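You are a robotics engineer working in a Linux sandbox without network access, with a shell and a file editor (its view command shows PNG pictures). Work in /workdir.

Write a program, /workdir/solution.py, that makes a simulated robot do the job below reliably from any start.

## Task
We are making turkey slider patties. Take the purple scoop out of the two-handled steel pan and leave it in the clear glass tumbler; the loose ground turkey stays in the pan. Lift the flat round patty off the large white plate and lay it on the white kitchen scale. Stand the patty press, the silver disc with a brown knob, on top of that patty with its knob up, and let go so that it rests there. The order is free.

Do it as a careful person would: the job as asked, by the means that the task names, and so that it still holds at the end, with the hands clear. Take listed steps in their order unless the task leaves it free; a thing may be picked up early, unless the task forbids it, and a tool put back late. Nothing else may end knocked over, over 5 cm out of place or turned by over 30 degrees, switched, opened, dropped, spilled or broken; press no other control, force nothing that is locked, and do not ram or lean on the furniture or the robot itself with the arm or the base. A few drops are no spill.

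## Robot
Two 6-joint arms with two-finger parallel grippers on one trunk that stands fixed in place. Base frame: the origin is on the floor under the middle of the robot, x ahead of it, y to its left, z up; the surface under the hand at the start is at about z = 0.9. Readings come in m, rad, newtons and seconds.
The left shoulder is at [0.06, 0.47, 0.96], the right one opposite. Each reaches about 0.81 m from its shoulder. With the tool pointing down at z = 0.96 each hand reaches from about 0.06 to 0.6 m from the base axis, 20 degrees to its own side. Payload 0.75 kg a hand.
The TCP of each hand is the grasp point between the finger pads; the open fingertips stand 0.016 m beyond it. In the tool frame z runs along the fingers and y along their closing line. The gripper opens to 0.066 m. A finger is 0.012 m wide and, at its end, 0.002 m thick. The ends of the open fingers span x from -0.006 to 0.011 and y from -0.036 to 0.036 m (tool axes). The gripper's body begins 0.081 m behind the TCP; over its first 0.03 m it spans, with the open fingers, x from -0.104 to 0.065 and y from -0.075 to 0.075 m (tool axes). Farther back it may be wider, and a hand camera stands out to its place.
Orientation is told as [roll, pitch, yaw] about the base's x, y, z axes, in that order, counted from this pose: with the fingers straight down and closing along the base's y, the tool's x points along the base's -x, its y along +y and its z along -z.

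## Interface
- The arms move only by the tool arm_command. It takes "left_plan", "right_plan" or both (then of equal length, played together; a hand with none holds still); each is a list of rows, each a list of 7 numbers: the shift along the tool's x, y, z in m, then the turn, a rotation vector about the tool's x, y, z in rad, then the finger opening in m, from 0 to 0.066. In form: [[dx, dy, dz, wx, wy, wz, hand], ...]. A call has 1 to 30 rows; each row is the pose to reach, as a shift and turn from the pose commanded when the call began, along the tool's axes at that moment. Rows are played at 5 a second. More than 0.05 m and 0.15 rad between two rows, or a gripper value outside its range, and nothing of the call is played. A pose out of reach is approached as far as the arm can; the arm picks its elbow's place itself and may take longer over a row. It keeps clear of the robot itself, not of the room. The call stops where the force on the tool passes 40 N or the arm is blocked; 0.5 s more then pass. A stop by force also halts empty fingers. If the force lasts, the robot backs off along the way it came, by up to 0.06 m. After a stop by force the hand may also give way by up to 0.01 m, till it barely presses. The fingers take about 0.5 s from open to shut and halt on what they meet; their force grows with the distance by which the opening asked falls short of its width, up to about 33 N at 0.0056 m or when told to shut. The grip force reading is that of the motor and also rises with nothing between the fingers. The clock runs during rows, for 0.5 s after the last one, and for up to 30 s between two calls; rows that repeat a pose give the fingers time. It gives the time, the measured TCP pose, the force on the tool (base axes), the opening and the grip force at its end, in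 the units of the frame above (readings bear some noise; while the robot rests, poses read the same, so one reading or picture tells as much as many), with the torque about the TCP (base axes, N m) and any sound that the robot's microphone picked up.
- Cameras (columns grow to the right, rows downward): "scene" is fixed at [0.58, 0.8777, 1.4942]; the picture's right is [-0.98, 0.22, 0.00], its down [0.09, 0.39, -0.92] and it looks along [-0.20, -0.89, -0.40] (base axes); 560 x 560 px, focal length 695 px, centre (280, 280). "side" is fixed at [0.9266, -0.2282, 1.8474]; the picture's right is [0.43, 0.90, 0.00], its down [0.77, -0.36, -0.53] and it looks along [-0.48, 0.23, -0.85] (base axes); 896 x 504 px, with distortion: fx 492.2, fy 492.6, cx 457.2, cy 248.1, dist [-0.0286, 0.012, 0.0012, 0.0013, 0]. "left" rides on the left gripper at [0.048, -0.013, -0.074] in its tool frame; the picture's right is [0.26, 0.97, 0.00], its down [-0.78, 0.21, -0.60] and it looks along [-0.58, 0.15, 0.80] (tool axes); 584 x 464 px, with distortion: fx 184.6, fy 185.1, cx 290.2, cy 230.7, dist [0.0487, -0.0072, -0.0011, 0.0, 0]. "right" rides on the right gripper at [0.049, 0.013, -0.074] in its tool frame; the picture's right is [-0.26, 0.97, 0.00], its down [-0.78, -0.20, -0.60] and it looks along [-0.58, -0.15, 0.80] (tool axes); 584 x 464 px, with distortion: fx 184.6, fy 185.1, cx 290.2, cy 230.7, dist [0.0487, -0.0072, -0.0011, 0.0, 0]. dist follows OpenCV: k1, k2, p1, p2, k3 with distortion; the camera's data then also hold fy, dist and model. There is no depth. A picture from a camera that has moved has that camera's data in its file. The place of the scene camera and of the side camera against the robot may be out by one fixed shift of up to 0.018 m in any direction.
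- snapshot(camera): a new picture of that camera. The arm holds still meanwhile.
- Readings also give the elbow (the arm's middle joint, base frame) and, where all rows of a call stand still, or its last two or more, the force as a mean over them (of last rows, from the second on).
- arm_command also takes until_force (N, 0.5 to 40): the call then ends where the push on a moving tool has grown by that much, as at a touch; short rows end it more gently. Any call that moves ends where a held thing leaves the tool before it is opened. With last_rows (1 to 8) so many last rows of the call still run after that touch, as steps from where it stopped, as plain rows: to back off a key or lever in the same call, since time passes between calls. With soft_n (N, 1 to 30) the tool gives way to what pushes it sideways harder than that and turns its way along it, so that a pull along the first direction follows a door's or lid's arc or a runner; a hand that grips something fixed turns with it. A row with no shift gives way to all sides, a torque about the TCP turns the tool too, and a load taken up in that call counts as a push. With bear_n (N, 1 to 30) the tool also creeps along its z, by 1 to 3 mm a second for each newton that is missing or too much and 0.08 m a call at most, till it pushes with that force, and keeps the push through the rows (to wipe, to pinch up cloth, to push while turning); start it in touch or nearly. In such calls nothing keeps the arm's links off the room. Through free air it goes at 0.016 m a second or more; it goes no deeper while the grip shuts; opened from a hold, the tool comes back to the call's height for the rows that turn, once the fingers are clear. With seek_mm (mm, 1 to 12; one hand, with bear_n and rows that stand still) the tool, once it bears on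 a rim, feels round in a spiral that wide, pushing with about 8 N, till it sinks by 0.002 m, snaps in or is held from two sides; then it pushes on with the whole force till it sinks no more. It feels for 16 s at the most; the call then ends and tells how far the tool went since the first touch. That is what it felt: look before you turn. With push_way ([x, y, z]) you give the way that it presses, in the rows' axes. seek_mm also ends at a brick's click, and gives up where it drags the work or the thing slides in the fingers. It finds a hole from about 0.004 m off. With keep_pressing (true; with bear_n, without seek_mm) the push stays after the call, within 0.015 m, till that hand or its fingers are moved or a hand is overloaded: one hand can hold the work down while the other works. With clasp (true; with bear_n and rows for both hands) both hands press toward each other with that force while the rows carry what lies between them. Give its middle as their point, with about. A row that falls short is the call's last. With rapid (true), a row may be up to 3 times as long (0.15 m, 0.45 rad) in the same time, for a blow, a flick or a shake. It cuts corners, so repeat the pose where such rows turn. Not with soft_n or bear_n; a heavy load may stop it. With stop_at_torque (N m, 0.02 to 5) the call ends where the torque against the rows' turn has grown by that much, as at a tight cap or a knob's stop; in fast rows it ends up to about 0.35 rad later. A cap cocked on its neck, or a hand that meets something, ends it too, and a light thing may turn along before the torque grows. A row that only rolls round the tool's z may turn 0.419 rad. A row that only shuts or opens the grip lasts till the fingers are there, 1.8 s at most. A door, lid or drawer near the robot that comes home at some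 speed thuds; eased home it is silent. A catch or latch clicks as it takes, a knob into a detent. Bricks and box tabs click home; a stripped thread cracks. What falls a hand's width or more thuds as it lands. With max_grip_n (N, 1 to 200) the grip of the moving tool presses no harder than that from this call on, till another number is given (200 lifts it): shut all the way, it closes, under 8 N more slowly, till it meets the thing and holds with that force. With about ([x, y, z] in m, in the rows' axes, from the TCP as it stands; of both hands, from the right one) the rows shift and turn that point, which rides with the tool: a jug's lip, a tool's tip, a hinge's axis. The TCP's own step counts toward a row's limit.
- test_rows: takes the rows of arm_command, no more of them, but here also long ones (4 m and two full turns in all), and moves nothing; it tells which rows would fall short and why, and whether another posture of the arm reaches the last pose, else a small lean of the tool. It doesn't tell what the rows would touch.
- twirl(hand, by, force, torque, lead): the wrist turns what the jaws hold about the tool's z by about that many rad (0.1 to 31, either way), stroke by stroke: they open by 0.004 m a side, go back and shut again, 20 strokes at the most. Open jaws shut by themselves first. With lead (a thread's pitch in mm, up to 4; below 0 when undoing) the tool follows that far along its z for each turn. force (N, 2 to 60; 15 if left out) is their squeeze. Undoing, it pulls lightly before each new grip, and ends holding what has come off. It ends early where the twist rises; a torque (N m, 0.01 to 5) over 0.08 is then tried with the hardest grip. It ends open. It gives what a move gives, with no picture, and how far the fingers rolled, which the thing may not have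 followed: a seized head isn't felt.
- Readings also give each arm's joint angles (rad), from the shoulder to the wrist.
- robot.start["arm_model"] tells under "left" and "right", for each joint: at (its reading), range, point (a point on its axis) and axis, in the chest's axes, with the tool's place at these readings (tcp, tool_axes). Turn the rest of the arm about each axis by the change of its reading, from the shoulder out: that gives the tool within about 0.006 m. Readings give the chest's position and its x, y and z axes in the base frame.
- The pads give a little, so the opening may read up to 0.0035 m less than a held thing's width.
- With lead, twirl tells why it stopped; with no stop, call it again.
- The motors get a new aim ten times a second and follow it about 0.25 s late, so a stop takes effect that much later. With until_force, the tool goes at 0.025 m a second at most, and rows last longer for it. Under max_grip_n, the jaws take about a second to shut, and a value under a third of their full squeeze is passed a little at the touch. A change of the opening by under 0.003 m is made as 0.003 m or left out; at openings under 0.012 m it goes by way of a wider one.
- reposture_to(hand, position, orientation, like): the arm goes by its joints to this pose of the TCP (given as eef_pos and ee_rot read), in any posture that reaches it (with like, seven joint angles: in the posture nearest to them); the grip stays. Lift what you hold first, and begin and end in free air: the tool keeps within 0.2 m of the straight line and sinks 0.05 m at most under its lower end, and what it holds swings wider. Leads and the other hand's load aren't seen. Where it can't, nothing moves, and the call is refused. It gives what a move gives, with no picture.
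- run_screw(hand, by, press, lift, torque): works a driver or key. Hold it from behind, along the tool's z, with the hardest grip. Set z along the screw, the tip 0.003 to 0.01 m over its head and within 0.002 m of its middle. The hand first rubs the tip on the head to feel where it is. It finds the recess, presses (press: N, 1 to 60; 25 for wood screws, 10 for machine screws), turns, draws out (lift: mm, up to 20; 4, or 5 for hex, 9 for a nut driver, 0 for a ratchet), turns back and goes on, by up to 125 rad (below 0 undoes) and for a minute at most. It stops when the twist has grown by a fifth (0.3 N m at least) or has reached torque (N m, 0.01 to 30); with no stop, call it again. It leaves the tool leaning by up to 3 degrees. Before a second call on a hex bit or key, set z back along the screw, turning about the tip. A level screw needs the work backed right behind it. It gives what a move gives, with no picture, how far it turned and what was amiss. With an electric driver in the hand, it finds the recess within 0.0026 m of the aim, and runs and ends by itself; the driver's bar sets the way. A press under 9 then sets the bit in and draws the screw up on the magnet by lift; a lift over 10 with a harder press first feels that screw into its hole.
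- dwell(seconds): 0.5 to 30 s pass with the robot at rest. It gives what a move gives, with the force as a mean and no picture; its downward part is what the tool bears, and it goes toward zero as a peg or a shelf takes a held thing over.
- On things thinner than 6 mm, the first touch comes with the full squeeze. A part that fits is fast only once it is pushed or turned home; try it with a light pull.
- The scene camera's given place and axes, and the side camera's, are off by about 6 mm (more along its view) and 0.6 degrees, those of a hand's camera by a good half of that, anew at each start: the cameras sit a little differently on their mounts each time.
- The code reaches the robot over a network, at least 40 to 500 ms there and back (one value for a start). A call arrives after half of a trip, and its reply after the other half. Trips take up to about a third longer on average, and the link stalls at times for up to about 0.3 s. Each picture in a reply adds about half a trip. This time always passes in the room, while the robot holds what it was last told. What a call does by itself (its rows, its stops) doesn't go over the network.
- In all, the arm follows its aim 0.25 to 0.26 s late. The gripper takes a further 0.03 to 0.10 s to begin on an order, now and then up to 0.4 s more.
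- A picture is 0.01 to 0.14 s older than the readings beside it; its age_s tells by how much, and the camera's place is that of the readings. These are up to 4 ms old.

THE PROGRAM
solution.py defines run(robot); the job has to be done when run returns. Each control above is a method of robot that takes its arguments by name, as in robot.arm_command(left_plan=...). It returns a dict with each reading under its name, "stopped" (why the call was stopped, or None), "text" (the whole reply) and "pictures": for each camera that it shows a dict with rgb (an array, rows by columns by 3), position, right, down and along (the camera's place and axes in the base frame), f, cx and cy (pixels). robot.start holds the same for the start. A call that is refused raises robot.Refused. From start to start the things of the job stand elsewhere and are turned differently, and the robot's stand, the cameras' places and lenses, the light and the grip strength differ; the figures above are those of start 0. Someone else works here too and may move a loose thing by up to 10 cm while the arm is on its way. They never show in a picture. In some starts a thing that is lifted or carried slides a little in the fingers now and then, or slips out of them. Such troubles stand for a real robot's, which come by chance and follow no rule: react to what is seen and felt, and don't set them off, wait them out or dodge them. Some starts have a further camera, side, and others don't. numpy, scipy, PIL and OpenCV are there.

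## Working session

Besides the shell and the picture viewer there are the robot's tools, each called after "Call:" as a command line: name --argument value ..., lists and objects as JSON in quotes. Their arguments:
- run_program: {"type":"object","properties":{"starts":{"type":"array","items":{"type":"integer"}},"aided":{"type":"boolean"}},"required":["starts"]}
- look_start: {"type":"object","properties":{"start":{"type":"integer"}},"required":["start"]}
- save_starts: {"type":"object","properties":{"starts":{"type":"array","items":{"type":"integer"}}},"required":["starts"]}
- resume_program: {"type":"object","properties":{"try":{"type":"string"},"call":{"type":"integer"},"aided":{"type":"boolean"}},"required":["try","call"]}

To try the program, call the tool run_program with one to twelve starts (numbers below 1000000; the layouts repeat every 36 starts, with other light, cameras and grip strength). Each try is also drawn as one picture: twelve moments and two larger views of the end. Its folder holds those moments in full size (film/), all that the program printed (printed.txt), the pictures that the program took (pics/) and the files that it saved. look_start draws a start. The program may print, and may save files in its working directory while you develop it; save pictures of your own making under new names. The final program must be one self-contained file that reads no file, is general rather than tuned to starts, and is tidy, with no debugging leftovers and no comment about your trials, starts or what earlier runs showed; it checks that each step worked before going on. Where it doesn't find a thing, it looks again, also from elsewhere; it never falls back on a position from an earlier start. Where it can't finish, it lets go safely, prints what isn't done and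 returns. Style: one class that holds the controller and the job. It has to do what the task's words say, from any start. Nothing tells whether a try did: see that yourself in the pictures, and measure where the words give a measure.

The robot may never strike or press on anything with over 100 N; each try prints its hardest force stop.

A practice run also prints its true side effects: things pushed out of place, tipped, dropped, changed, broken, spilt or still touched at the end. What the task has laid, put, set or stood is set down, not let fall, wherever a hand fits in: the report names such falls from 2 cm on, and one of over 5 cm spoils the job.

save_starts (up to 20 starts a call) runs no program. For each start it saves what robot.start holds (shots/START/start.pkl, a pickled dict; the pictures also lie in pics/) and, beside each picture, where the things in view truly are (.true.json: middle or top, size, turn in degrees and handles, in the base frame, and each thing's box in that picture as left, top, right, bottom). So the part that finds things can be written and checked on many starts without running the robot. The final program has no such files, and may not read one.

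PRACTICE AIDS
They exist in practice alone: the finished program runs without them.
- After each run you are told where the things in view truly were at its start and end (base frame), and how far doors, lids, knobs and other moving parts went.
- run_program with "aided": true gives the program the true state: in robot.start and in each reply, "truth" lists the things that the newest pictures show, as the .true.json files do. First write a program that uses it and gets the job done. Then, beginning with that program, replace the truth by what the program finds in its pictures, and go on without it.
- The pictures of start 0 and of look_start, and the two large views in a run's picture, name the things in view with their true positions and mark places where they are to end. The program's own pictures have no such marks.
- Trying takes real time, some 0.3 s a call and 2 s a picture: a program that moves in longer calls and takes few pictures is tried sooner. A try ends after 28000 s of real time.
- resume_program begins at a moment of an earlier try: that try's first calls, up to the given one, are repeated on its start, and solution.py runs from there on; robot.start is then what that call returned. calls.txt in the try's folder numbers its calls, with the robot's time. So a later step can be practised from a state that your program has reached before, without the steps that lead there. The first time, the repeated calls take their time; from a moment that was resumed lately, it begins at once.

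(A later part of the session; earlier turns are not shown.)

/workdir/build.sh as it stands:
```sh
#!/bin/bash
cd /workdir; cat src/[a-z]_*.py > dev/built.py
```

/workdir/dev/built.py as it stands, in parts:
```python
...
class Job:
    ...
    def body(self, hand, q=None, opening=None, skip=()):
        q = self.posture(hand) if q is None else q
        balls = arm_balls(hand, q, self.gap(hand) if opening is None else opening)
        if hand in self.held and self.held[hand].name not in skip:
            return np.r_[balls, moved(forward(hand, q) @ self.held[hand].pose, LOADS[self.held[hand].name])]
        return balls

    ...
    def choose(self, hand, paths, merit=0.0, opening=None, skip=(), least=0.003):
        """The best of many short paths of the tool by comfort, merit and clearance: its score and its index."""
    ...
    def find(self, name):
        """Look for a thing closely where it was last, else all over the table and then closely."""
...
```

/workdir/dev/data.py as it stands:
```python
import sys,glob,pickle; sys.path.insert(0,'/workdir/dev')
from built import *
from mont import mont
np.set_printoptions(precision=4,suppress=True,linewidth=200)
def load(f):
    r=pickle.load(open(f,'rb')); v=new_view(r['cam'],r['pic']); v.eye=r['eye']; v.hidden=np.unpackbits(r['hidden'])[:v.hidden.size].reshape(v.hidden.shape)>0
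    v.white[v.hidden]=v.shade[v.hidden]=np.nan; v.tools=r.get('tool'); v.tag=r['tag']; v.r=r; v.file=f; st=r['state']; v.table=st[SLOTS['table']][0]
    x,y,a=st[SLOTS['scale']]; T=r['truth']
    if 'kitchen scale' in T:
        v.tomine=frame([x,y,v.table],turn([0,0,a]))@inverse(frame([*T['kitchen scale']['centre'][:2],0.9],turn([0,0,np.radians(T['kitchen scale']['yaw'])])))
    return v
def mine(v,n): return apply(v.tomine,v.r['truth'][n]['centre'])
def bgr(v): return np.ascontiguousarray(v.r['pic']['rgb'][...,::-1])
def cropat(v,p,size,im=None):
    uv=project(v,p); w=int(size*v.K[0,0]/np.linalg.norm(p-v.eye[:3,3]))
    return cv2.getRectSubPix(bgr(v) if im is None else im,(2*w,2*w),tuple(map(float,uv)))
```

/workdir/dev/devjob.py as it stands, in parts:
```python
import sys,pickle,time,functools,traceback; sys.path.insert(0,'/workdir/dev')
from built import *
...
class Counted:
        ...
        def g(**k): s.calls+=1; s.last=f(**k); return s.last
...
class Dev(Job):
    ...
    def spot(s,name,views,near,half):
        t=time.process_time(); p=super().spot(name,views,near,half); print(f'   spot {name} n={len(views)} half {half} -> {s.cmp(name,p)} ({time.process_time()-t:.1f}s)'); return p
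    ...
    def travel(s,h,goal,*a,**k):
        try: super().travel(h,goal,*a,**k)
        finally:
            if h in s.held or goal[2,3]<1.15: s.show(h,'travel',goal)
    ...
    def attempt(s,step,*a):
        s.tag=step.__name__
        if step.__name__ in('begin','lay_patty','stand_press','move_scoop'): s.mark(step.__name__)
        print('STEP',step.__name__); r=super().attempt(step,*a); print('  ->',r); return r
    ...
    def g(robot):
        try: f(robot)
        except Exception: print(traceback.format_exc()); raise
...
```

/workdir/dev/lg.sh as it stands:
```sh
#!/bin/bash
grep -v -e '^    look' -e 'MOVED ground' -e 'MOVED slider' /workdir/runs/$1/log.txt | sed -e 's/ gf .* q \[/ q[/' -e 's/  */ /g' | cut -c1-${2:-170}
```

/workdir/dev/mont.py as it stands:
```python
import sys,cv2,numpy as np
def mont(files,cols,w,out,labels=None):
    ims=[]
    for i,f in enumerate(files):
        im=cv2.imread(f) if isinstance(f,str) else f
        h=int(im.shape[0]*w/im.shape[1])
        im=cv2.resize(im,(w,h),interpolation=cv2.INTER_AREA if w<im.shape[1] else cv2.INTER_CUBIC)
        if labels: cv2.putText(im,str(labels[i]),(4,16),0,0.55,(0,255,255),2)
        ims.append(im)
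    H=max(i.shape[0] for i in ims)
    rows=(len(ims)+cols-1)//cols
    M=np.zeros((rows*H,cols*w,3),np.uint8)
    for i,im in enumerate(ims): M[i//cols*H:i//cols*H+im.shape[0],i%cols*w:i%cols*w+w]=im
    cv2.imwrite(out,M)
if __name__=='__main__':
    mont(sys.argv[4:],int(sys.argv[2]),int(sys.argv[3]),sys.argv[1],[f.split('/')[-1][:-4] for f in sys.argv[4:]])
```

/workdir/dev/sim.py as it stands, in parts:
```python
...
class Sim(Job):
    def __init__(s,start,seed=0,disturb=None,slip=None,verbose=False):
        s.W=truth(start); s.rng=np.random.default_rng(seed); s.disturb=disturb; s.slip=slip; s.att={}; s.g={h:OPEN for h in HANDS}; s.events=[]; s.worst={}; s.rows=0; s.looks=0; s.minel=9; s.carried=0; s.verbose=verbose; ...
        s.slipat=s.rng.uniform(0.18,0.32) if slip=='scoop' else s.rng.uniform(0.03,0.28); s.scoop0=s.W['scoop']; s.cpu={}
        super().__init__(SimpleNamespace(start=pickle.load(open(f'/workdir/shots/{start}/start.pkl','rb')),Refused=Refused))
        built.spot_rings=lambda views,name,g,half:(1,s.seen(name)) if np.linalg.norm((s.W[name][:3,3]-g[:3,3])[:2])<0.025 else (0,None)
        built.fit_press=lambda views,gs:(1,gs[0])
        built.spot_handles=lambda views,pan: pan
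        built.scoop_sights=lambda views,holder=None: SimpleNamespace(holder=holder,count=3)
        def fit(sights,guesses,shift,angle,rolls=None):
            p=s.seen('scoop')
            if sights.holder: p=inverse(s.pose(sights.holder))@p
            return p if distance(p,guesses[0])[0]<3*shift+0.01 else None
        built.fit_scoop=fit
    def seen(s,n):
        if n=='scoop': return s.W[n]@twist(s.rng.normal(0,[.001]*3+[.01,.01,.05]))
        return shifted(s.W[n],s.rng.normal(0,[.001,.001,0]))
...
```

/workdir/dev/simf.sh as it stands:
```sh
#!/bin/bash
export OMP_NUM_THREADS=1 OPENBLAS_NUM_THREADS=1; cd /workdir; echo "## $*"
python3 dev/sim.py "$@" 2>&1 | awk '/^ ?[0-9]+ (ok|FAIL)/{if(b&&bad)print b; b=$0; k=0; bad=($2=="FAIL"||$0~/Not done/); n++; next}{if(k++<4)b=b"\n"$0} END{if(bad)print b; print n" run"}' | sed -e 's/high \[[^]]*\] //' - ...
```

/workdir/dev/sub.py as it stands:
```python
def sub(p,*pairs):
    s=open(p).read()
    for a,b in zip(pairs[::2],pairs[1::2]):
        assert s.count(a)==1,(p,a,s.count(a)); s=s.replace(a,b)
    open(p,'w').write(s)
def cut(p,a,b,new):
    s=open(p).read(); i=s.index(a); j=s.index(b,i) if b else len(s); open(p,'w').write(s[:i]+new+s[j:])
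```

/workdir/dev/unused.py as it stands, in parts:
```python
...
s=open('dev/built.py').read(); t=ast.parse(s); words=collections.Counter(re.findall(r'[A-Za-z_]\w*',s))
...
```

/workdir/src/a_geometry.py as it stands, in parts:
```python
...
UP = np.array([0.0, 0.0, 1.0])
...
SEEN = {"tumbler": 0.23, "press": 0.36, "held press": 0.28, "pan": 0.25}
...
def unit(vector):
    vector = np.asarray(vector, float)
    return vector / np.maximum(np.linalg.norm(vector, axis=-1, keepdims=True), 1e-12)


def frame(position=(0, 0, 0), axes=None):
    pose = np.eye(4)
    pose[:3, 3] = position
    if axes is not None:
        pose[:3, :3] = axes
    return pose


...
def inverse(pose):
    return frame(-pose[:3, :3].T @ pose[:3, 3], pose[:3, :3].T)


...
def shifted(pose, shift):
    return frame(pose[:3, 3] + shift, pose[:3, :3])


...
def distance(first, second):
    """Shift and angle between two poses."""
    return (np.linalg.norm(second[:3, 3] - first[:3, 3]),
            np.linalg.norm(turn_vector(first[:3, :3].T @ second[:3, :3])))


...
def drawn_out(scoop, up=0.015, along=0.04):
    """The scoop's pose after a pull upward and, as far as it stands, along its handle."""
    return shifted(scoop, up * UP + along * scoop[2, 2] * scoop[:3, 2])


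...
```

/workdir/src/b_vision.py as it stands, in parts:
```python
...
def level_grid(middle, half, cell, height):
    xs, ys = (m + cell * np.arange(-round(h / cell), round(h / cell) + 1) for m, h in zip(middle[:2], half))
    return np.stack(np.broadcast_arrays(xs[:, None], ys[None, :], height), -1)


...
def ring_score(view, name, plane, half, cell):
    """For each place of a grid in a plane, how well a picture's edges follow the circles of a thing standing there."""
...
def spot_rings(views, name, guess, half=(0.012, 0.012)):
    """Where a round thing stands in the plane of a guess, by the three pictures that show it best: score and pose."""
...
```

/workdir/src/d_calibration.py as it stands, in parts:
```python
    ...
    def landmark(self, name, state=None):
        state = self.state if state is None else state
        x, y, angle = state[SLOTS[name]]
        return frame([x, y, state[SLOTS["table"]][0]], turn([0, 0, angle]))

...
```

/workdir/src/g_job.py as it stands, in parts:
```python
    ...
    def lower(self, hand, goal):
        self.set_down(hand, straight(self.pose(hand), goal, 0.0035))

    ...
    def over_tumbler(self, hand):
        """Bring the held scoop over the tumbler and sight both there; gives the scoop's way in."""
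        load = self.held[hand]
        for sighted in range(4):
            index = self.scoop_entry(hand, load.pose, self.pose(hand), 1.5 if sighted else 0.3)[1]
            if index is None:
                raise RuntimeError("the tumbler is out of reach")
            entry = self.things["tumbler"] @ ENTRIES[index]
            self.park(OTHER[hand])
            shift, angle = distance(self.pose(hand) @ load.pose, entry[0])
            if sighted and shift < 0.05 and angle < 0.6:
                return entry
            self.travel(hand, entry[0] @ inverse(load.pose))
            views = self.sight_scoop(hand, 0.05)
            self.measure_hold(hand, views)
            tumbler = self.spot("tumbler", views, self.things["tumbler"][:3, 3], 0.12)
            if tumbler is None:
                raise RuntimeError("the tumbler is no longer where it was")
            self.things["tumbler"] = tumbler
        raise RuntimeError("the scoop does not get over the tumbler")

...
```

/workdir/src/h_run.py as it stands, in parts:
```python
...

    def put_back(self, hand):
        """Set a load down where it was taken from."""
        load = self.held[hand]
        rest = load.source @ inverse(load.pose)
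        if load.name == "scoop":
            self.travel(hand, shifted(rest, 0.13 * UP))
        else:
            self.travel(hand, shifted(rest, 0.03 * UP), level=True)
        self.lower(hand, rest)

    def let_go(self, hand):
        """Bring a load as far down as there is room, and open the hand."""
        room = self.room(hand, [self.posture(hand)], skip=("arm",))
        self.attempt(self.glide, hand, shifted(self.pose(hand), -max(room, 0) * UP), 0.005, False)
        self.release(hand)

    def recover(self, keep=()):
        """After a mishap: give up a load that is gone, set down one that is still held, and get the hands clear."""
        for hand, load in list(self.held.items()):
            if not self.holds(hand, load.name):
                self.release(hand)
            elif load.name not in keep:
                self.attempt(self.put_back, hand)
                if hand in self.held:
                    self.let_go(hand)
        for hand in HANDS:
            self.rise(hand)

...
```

View /workdir/pics/sn.png

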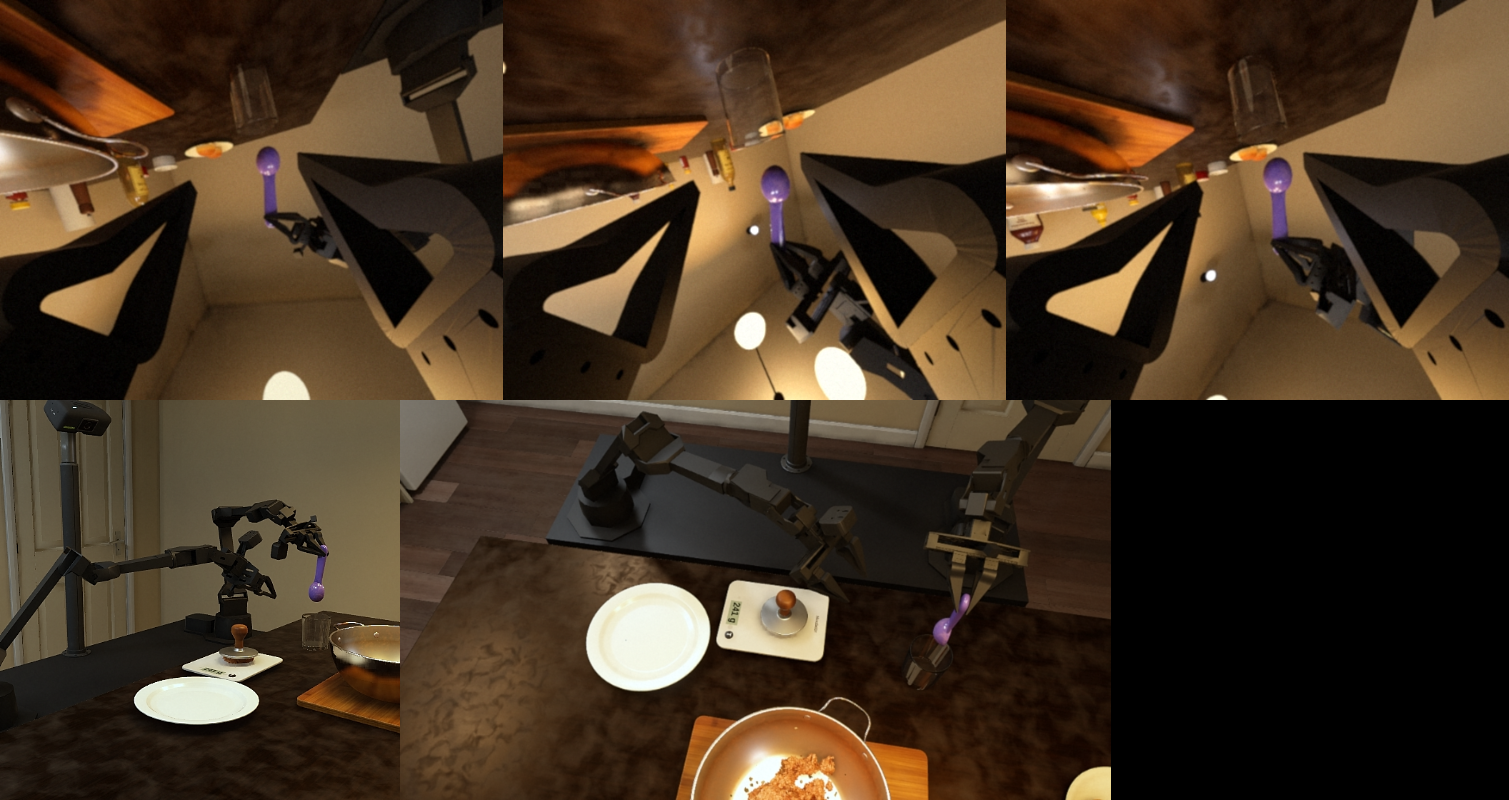

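```bash
cd /workdir; cat > dev/t_ts.py <<'E'
from data import *
import re
out=[]
for d in sorted(sum([glob.glob(f'runs/{r}_*') for r in sys.argv[1:]],[])):
    last=[]
    for l in open(d+'/log.txt'):
        m=re.match(r'    look (\d+) ',l)
        if m: last.append(int(m.group(1)))
        m=re.search(r'spot tumbler n=(\d+) half 0.12',l)
        if m:
            V=[load(glob.glob(f'{d}/snap{n:03d}_*.pkl')[0]) for n in last[-int(m.group(1)):]]
            t=mine(V[-1],'tumbler'); g=frame([*t[:2],V[-1].table]); s,p=spot_rings(V,'tumbler',g,(0.12,0.12))
            each=[ring_score(v,'tumbler',g,(0.003,0.003),0.001).max() for v in V]
            el=[np.degrees(np.arcsin(unit(v.eye[:3,3]-t-0.046*UP)[2])) for v in V]
            out.append((s,d[5:],bool(V[-1].r['held']),np.round(1e3*distance(p,g)[0],1),np.round(each,2),np.round(el).astype(int),V[0].name[0]))
out.sort(key=lambda o:o[0]); print(len(out))
for o in out[:16]: print('%.2f'%o[0],*o[1:])
print(np.percentile([o[0] for o in out],[10,50,90]))
E
PYTHONPATH=$PYTHONPATH:dev python dev/t_ts.py 035 036 037 041
```

```text
95
0.22 041_start136 True 0.0 [0.24 0.17 0.13 0.23 0.29] [17 10 16 13 57] r
0.23 041_start136 True 0.0 [0.21 0.18 0.26 0.21 0.29] [18  9 17 13 57] r
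0.24 041_start136 True 1.4 [0.19 0.08 0.17 0.21 0.31] [16  5 18 13 57] r
0.25 035_start100 True 3.6 [0.29 0.17 0.32 0.21 0.18] [17 10 13 14 46] r
0.27 035_start102 True 4.0 [0.29 0.19 0.25 0.18 0.29] [15  6 21 15 52] r
0.28 036_start113 True 6.7 [0.16 0.22 0.32 0.22] [ 9 10 22 18] r
0.29 036_start116 True 1.0 [0.29 0.26 0.36 0.29] [17 17 21 24] r
0.30 035_start101 True 3.0 [0.25 0.13 0.32 0.28 0.32] [17  8 23 27 59] r
0.31 036_start114 True 2.2 [0.37 0.26 0.3  0.21] [11 11 22 18] r
0.33 037_start104 False 1.4 [0.12 0.29 0.35 0.44 0.3 ] [42 29 47 24 47] l
0.34 037_start104 False 2.2 [0.32 0.34 0.36 0.29 0.21] [30 38 46 24 47] l
0.34 037_start104 True 2.2 [0.32 0.33 0.36 0.33 0.24] [41 43 50 24 47] l
0.35 035_start96 True 1.4 [0.38 0.36 0.32 0.24 0.17] [41 44 51 22 45] l
0.35 036_start112 True 2.0 [0.38 0.32 0.41 0.25] [33 44 50 31] l
0.35 035_start107 False 1.0 [0.08 0.29 0.43 0.21 0.35] [52 50 82 19 41] l
0.36 035_start104 False 2.0 [0.3  0.34 0.4  0.24 0.17] [29 39 44 26 49] l
[0.3351 0.4269 0.5708]
```

```bash
cd /workdir; cp -r src src_bak_041; cat > /tmp/ed.py <<'E'
import sys; sys.path.insert(0,'dev')
from sub import *
sub('src/g_job.py','''            tumbler = self.spot("tumbler", views, self.things["tumbler"][:3, 3], 0.12)
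            if tumbler is None:
                raise RuntimeError("the tumbler is no longer where it was")
            self.things["tumbler"] = tumbler
''','''            # Seen from low down the rim shows faintly; that is enough only to confirm the known place.
            score, tumbler = spot_rings(views, "tumbler", self.things["tumbler"], (0.12, 0.12))
            if score > SEEN["tumbler"]:
                self.things["tumbler"] = tumbler
            elif distance(tumbler, self.things["tumbler"])[0] > 0.008:
                self.find("tumbler")
''')
cut('src/h_run.py','    def put_back(','    def recover(','''    def put_back(self, hand):
        """Set a load down where it was taken from."""
        load = self.held[hand]
        above = drawn_out(load.source, 0.04, 0.08) if load.name == "scoop" else shifted(load.source, 0.03 * UP)
        self.travel(hand, above @ inverse(load.pose), level=load.name != "scoop")
        self.lower(hand, load.source @ inverse(load.pose))

    def put_aside(self, hand):
        """Set a load down, as it is held, on the nearest free part of the table around the scale."""
        pose, balls = self.pose(hand), self.body(hand)
        height = pose[2, 3] - (balls[:, 2] - balls[:, 3]).min() + self.table + 0.003
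        places = level_grid(self.landmark("scale")[:2, 3] + [0.02, 0], (0.1, 0.35), 0.025, height).reshape(-1, 3)
        paths = [[frame(place + rise * UP, pose[:3, :3]) for rise in (0.04, 0.0)] for place in places]
        index = self.choose(hand, paths, -5 * np.linalg.norm(places - pose[:3, 3], axis=1), least=0.002)[1]
        if index is None:
            raise RuntimeError("there is no free place within reach")
        self.travel(hand, paths[index][0], level=True)
        self.lower(hand, paths[index][1])

''')
sub('src/h_run.py','''            elif load.name not in keep:
                self.attempt(self.put_back, hand)
                if hand in self.held:
                    self.let_go(hand)
''','''            for way in (self.put_back, self.put_aside, self.release):
                if hand in self.held and load.name not in keep:
                    self.attempt(way, hand)
''')
sub('dev/sim.py',"""built.spot_rings=lambda views,name,g,half:(1,s.seen(name)) if np.linalg.norm((s.W[name][:3,3]-g[:3,3])[:2])<0.025 else (0,None)""","""built.spot_rings=lambda views,name,g,half:(1,s.seen(name)) if np.linalg.norm((s.W[name][:3,3]-g[:3,3])[:2])<half[0]+0.005 else (0,shifted(g,[.05,0,0]))""")
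E
python /tmp/ed.py; ./build.sh; python dev/unused.py; cat > solution.py <<'E'
import sys; sys.path.insert(0,'/workdir/dev')
from devjob import *
class Res(Dev):
    def begin(s): return True
@guarded
def run(robot):
    built.TRIES=3
    j=Res(robot,resume='041_start136/mark_07_move_scoop.pkl')
    j.attempt(j.recover); j.find('scoop'); j.attempt(j.pick_scoop); j.attempt(j.over_tumbler,next(iter(j.held))); j.attempt(j.put_aside,next(iter(j.held))); j.attempt(j.recover); j.run()
E
```

```text
once: ['__init__']
long: Counter({120: 18, 125: 15})
longest functions [(29, 'pick_scoop'), (29, 'meeting'), (24, 'spot_white'), (24, 'register'), (21, 'route'), (21, 'pick_press'), (21, 'over_tumbler'), (20, 'update')]
```

Call:
resume_program --try "041_start136" --call 142 --aided true

```text
start 136: the program ran to its end; ended at 662 s after 154 calls; force stops 0; side effects: none; picture: runs/042_start136/film.png
truly, at the start (base frame, m): purple portion scoop middle [0.654, 0.027, 0.984], turned 45.0 degrees; tumbler middle [0.441, 0.325, 0.946], turned 61.0 degrees; turkey patty middle [0.45, -0.23, 0.915]; kitchen scale pan top [0.37, 0.038, 0.918], turned 0.0 degrees; patty press middle [0.303, 0.308, 0.937], turned -90.0 degrees; kitchen scale middle [0.37, 0.02, 0.909], turned 0.0 degrees; kitchen scale tare button middle [0.425, -0.066, 0.919], slid to -0.0 (shut 0.0, open 0.002); white patty plate middle [0.45, -0.23, 0.912], turned -90.0 degrees
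truly, at the end (base frame, m): purple portion scoop middle [0.435, 0.301, 0.976], turned 75.0 degrees; tumbler middle [0.441, 0.325, 0.946], turned 61.0 degrees; turkey patty middle [0.375, 0.038, 0.926]; kitchen scale pan top [0.37, 0.038, 0.918], turned 0.0 degrees; patty press middle [0.374, 0.04, 0.974], turned -110.0 degrees
truly, parts that move: kitchen scale tare button slides from 0 (shut) to 2 (open) mm: -0 at the start, -0 to -0 on the way, -0 at the end
```

```bash
cd /workdir; dev/lg.sh 042_start136 200 | tail -80; ls; ls src
```

```text
 holds left scoop True 0.0242 [0.325 0.2422 0.9733] z[0.61 0.79 0.11] miss [-3.3 -3.8 3.5] 
 picked left at [0.0021 0.0007 0.0559] y [-0. 1. 0.] z [-1. -0. 0.08] 10s
 -> None
STEP over_tumbler
 travel l t=440.9 [0.4453 0.2851 1.115 ] err [-0.3 0.7 2.5] [ 0.2 -0.7 -0.1] gap 0.0242 q[ 0.1 0.1 1.55 0.85 1.51 -1.57]
 holds left scoop True 0.0242 [0.4462 0.291 1.0839] z[ 0.01 0.52 -0.85] miss [-1.2 1. 8.1] 
 in hand moved [6.7 7.8] max 10.4 [0.4489 0.2888 1.0777] z[ 0.02 0.52 -0.86] miss [ 1.6 -1.1 1.9]
 -> [[[ 0.2206 0.9659 0.1353 0.4264]
 [ 0.8235 -0.2588 0.5049 0.2522]
 [ 0.5227 0. -0.8525 1.1549]
 [ 0. 0. 0. 1. ]]

 [[ 0.2537 0.9659 0.0514 0.4379]
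 [ 0.9467 -0.2588 0.1919 0.2952]
 [ 0.1987 0. -0.9801 1.0746]
 [ 0. 0. 0. 1. ]]]
STEP put_aside
 travel l t=469.2 [0.4963 0.2415 1.0499] err [2. 0.5 1.1] [ 0.1 -0.2 0.1] gap 0.0242 q[ 0.19 0.31 1.47 0.87 1.35 -1.62]
 set_down goal [0.4943 0.241 1.0088]
 MOVED purple portion scoop [0.489, 0.249, 0.968] -> [0.489, 0.219, 0.908] 7 call 206 tools [array([0.49, 0.24, 1.01]), array([ 0.27, -0.55, 1.2 ])]
 grip l t=474.2 [0.4942 0.2416 1.0082] gap 0.0659 q[ 0.19 0.34 1.57 0.9 1.28 -1.74]
 glide l t=476.4 [0.4935 0.2836 1.0385] err [-0.3 1.5 0.9] [ 0.1 -0.8 0.1] gap 0.0659 q[ 0.09 0.29 1.54 0.87 1.39 -1.73]
 -> None
STEP recover
 -> None
MARK mark_08_begin.pkl 208 t 477.6
STEP begin
 -> True
MARK mark_09_lay_patty.pkl 208 t 477.6
STEP lay_patty
 -> True
MARK mark_10_stand_press.pkl 208 t 477.6
STEP stand_press
 spot press n=3 half 0.12 -> [0.3793 0.0341 0.9741] z[0. 0. 1.] miss [ 0.9 -1.8 -0.5] (1.2s)
 -> True
MARK mark_11_move_scoop.pkl 216 t 496.2
STEP move_scoop
 spot tumbler n=5 half 0.12 -> [0.4459 0.324 0.9467] z[0. 0. 1.] miss [0.2 3.2 0. ] (0.1s)
 spot scoop n=5 half 0.12 -> [0.4941 0.2141 0.9094] z[-0.01 1. 0.1 ] miss [ 0.5 -0.6 0.7] (0.6s)
 spot scoop n=5 half 0.12 -> [0.4946 0.2141 0.9102] z[-0.01 0.99 0.12] miss [ 1.1 -0.5 1.4] (0.6s)
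 truth scoop {'centre': [0.489, 0.219, 0.908], 'yaw': 90.0, 'tilt': 7}
 grip l t=550.7 [0.5014 0.1838 1.0606] gap 0.0499 q[ 0.61 0.49 0.89 -0.1 1.6 0.01]
 travel l t=555.9 [0.4912 0.1933 0.9688] err [ 0.2 0.3 -0.2] [-0.3 -0.1 0.2] gap 0.0499 q[ 0.6 0.51 1.16 -0.07 1.42 2.16]
 glide l t=558.2 [0.4946 0.192 0.9445] err [1.7 1. 0.3] [-0.2 -0.3 0.4] gap 0.0499 q[ 0.6 0.53 1.2 -0.08 1.36 2.17]
 glide l t=560.2 [0.494 0.19 0.9248] err [-0.3 0.9 0.4] [ 0.2 0.2 -0.1] gap 0.0499 q[ 0.6 0.56 1.22 -0.08 1.32 2.16]
 grip l t=561.8 [0.4941 0.1901 0.9243] gap 0.0242 q[ 0.6 0.56 1.22 -0.08 1.32 2.16]
 holds left scoop True 0.0242 [0.495 0.2135 0.915 ] z[-0. 0.99 0.12] miss [ 1.5 -1.1 6.2] 
 glide l t=563.4 [0.4947 0.193 0.9396] err [ 0.5 -1. -0.4] [-0. 0. -0.2] gap 0.0242 q[ 0.59 0.54 1.2 -0.08 1.36 2.15]
 holds left scoop True 0.0242 [0.4929 0.2177 1.02 ] z[-0.02 1. 0.02] miss [-0.5 -1. 6.1] 
 picked left at [ 0.0032 -0.0003 0.0565] y [ 0. -1. 0.] z [-0.98 -0. -0.17] 2s
 travel l t=571.2 [0.4456 0.2802 1.1015] err [0. 1.1 1. ] [-0. -0.5 0.1] gap 0.0242 q[0.08 0.11 1.64 0.96 1.47 1.47]
 holds left scoop True 0.0242 [0.4458 0.2849 1.0745] z[-0. 0.64 -0.77] miss [1.2 4.3 6.6] 
 in hand moved [5.7 9.2] max 12.0 [0.4473 0.2798 1.0698] z[ 0. 0.63 -0.78] miss [ 2.8 -0.8 2. ]
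 glide l t=596.1 [0.4299 0.2827 1.1036] err [ 0.2 0. -1.2] [0.2 0.1 0.4] gap 0.0242 q[0.08 0.1 1.63 0.93 1.55 1.34]
 glide l t=597.8 [0.4314 0.2866 1.0921] err [0.7 0.4 0.1] [ 0. -0.3 0. ] gap 0.0242 q[0.05 0.12 1.67 0.98 1.55 1.27]
 holds left scoop True 0.0242 [0.4359 0.2848 1.0632] z[ 0.16 0.58 -0.8 ] miss [ 2.4 -0.9 2.4] 
 set_down goal [0.4364 0.3073 1.0158]
 MOVED purple portion scoop [0.432, 0.302, 0.986] -> [0.435, 0.301, 0.976] 54 call 267 tools [array([0.44, 0.31, 1.02]), array([ 0.27, -0.55, 1.2 ])]
 grip l t=603.8 [0.437 0.3076 1.0164] gap 0.0499 q[-0.05 0.33 1.85 1.21 1.64 0.91]
 glide l t=605.8 [0.442 0.3568 1.0262] err [0.2 0.3 0.3] [0.1 0. 0.4] gap 0.0499 q[-0.17 0.34 1.8 1.15 1.74 0.93]
 -> False
MARK mark_12_move_scoop.pkl 269 t 607.0
STEP move_scoop
 spot tumbler n=5 half 0.12 -> [0.4459 0.324 0.9469] z[0. 0. 1.] miss [0.2 3.5 0. ] (0.1s)
 spot scoop n=5 half 0.12 -> [0.4392 0.2963 0.9802] z[ 0.16 0.57 -0.8 ] miss [-0.6 -0.1 3.3] (0.8s)
 -> True
MARK mark_13_lay_patty.pkl 287 t 638.6
STEP lay_patty
 -> True
MARK mark_14_stand_press.pkl 287 t 638.6
STEP stand_press
 spot press n=3 half 0.12 -> [0.3793 0.0341 0.9752] z[0. 0. 1.] miss [ 0.6 -1.2 0.5] (1.5s)
 -> True
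STEP recover
 -> None
STEP park
 -> None
STEP park
 -> None
Done.
build.sh
dev
pics
runs
shots
solution.py
src
src_bak_028
src_bak_030
src_bak_032
src_bak_036
src_bak_038
src_bak_041
start0
a_geometry.py
b_vision.py
c_arms.py
d_calibration.py
e_planning.py
f_finding.py
g_job.py
h_run.py
```

```bash
cd /workdir; dev/lg.sh 042_start136 200 | head -40; ./build.sh; python dev/unused.py; time dev/simf.sh; time dev/simf.sh -d tumbler
```

```text
STEP recover
 holds left scoop True 0.0125 [0.4415 0.3151 1.1068] z[-0.03 0.14 -0.99] miss [2.8 0.7 2.1] 
STEP put_back
 travel l t=315.8 [0.4396 0.311 1.1671] err [-168.1 333.8 38.8] [-24. 16.1 34.1] gap 0.0125 q[ 0.69 -0.37 2.01 -1.15 0.69 -2.09]
put_back: the left arm has no clear way
 -> None
STEP put_aside
 travel l t=319.9 [0.394 0.2666 1.0824] err [-0.1 0.2 -2.2] [0.2 0.3 0.3] gap 0.0125 q[ 0.95 -0.3 2.25 -1.5 0.84 -1.55]
 set_down goal [0.3941 0.2664 1.0445]
 MOVED purple portion scoop [0.388, 0.273, 0.98] -> [0.389, 0.259, 0.975] 72 call 145 tools [array([0.39, 0.27, 1.04]), array([0.4 , 0.2 , 1.09])]
 grip l t=324.9 [0.3945 0.2664 1.0422] gap 0.0655 q[ 0.95 -0.24 2.34 -1.66 0.81 -1.32]
 MOVED purple portion scoop [0.389, 0.259, 0.975] -> [0.334, 0.222, 0.915] 59 call 146 tools [array([0.35, 0.27, 1.06]), array([0.4 , 0.2 , 1.09])]
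 glide l t=327.1 [0.3484 0.2694 1.0593] err [ 0.4 0.5 -1. ] [-0. 0.3 0. ] gap 0.0655 q[ 1.11 -0.37 2.38 -1.51 0.96 -1.42]
 -> None
 -> None
 MOVED purple portion scoop [0.334, 0.222, 0.915] -> [0.319, 0.24, 0.908] 7 call 147 tools [array([0.35, 0.27, 1.06]), array([ 0.27, -0.55, 1.2 ])]
 spot scoop n=5 half 0.12 -> None (0.6s)
 spot scoop n=8 half 0.6 -> [0.3217 0.2356 0.9105] z[0.6 0.79 0.12] miss [-1.4 -0.4 1.7] (0.8s)
 spot scoop n=5 half 0.12 -> [0.3213 0.2362 0.9101] z[0.61 0.78 0.11] miss [-1.8 0.1 1.3] (0.6s)
STEP pick_scoop
 truth scoop {'centre': [0.319, 0.24, 0.908], 'yaw': 52.0, 'tilt': 7}
 grip l t=422.6 [0.3089 0.2092 1.0619] gap 0.0495 q[ 0.84 -0.13 1.73 -0.09 1.36 -0.01]
 travel l t=426.1 [0.2963 0.2058 0.9666] err [ 1.8 -0.3 -0.7] [ 0.2 -0.2 -0. ] gap 0.0495 q[ 0.98 0.04 1.85 -0.29 1.29 -1.2 ]
 glide l t=428.4 [0.2985 0.2078 0.9396] err [ 0.2 0.2 -0.6] [-0.2 0. -0. ] gap 0.0495 q[ 0.97 0.07 1.91 -0.3 1.2 -1.18]
 glide l t=430.2 [0.301 0.2094 0.9206] err [1.1 0.4 0.2] [ 0.3 -0.1 0.2] gap 0.0495 q[ 0.97 0.1 1.94 -0.32 1.15 -1.16]
 grip l t=431.9 [0.3011 0.2092 0.9199] gap 0.0242 q[ 0.97 0.11 1.94 -0.31 1.15 -1.16]
 holds left scoop True 0.0242 [0.3196 0.2334 0.912 ] z[0.61 0.79 0.11] miss [-2.8 -2.6 3.2] 
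 glide l t=433.6 [0.3022 0.2109 0.9338] err [-0.4 -1.8 -2.1] [0.2 0.4 0.4] gap 0.0242 q[ 0.96 0.09 1.92 -0.3 1.19 -1.18]
 holds left scoop True 0.0242 [0.325 0.2422 0.9733] z[0.61 0.79 0.11] miss [-3.3 -3.8 3.5] 
 picked left at [0.0021 0.0007 0.0559] y [-0. 1. 0.] z [-1. -0. 0.08] 10s
 -> None
STEP over_tumbler
 travel l t=440.9 [0.4453 0.2851 1.115 ] err [-0.3 0.7 2.5] [ 0.2 -0.7 -0.1] gap 0.0242 q[ 0.1 0.1 1.55 0.85 1.51 -1.57]
 holds left scoop True 0.0242 [0.4462 0.291 1.0839] z[ 0.01 0.52 -0.85] miss [-1.2 1. 8.1] 
 in hand moved [6.7 7.8] max 10.4 [0.4489 0.2888 1.0777] z[ 0.02 0.52 -0.86] miss [ 1.6 -1.1 1.9]
 -> [[[ 0.2206 0.9659 0.1353 0.4264]
 [ 0.8235 -0.2588 0.5049 0.2522]
 [ 0.5227 0. -0.8525 1.1549]
 [ 0. 0. 0. 1. ]]

once: ['__init__']
long: Counter({120: 18, 125: 15})
longest functions [(29, 'pick_scoop'), (29, 'meeting'), (24, 'spot_white'), (24, 'register'), (21, 'route'), (21, 'pick_press'), (21, 'over_tumbler'), (20, 'update')]
## 
36 run
## -d tumbler
36 run
real	1m22.107s
user	2m38.269s
sys	0m0.288s

real	2m1.874s
user	3m42.238s
sys	0m0.261s
```

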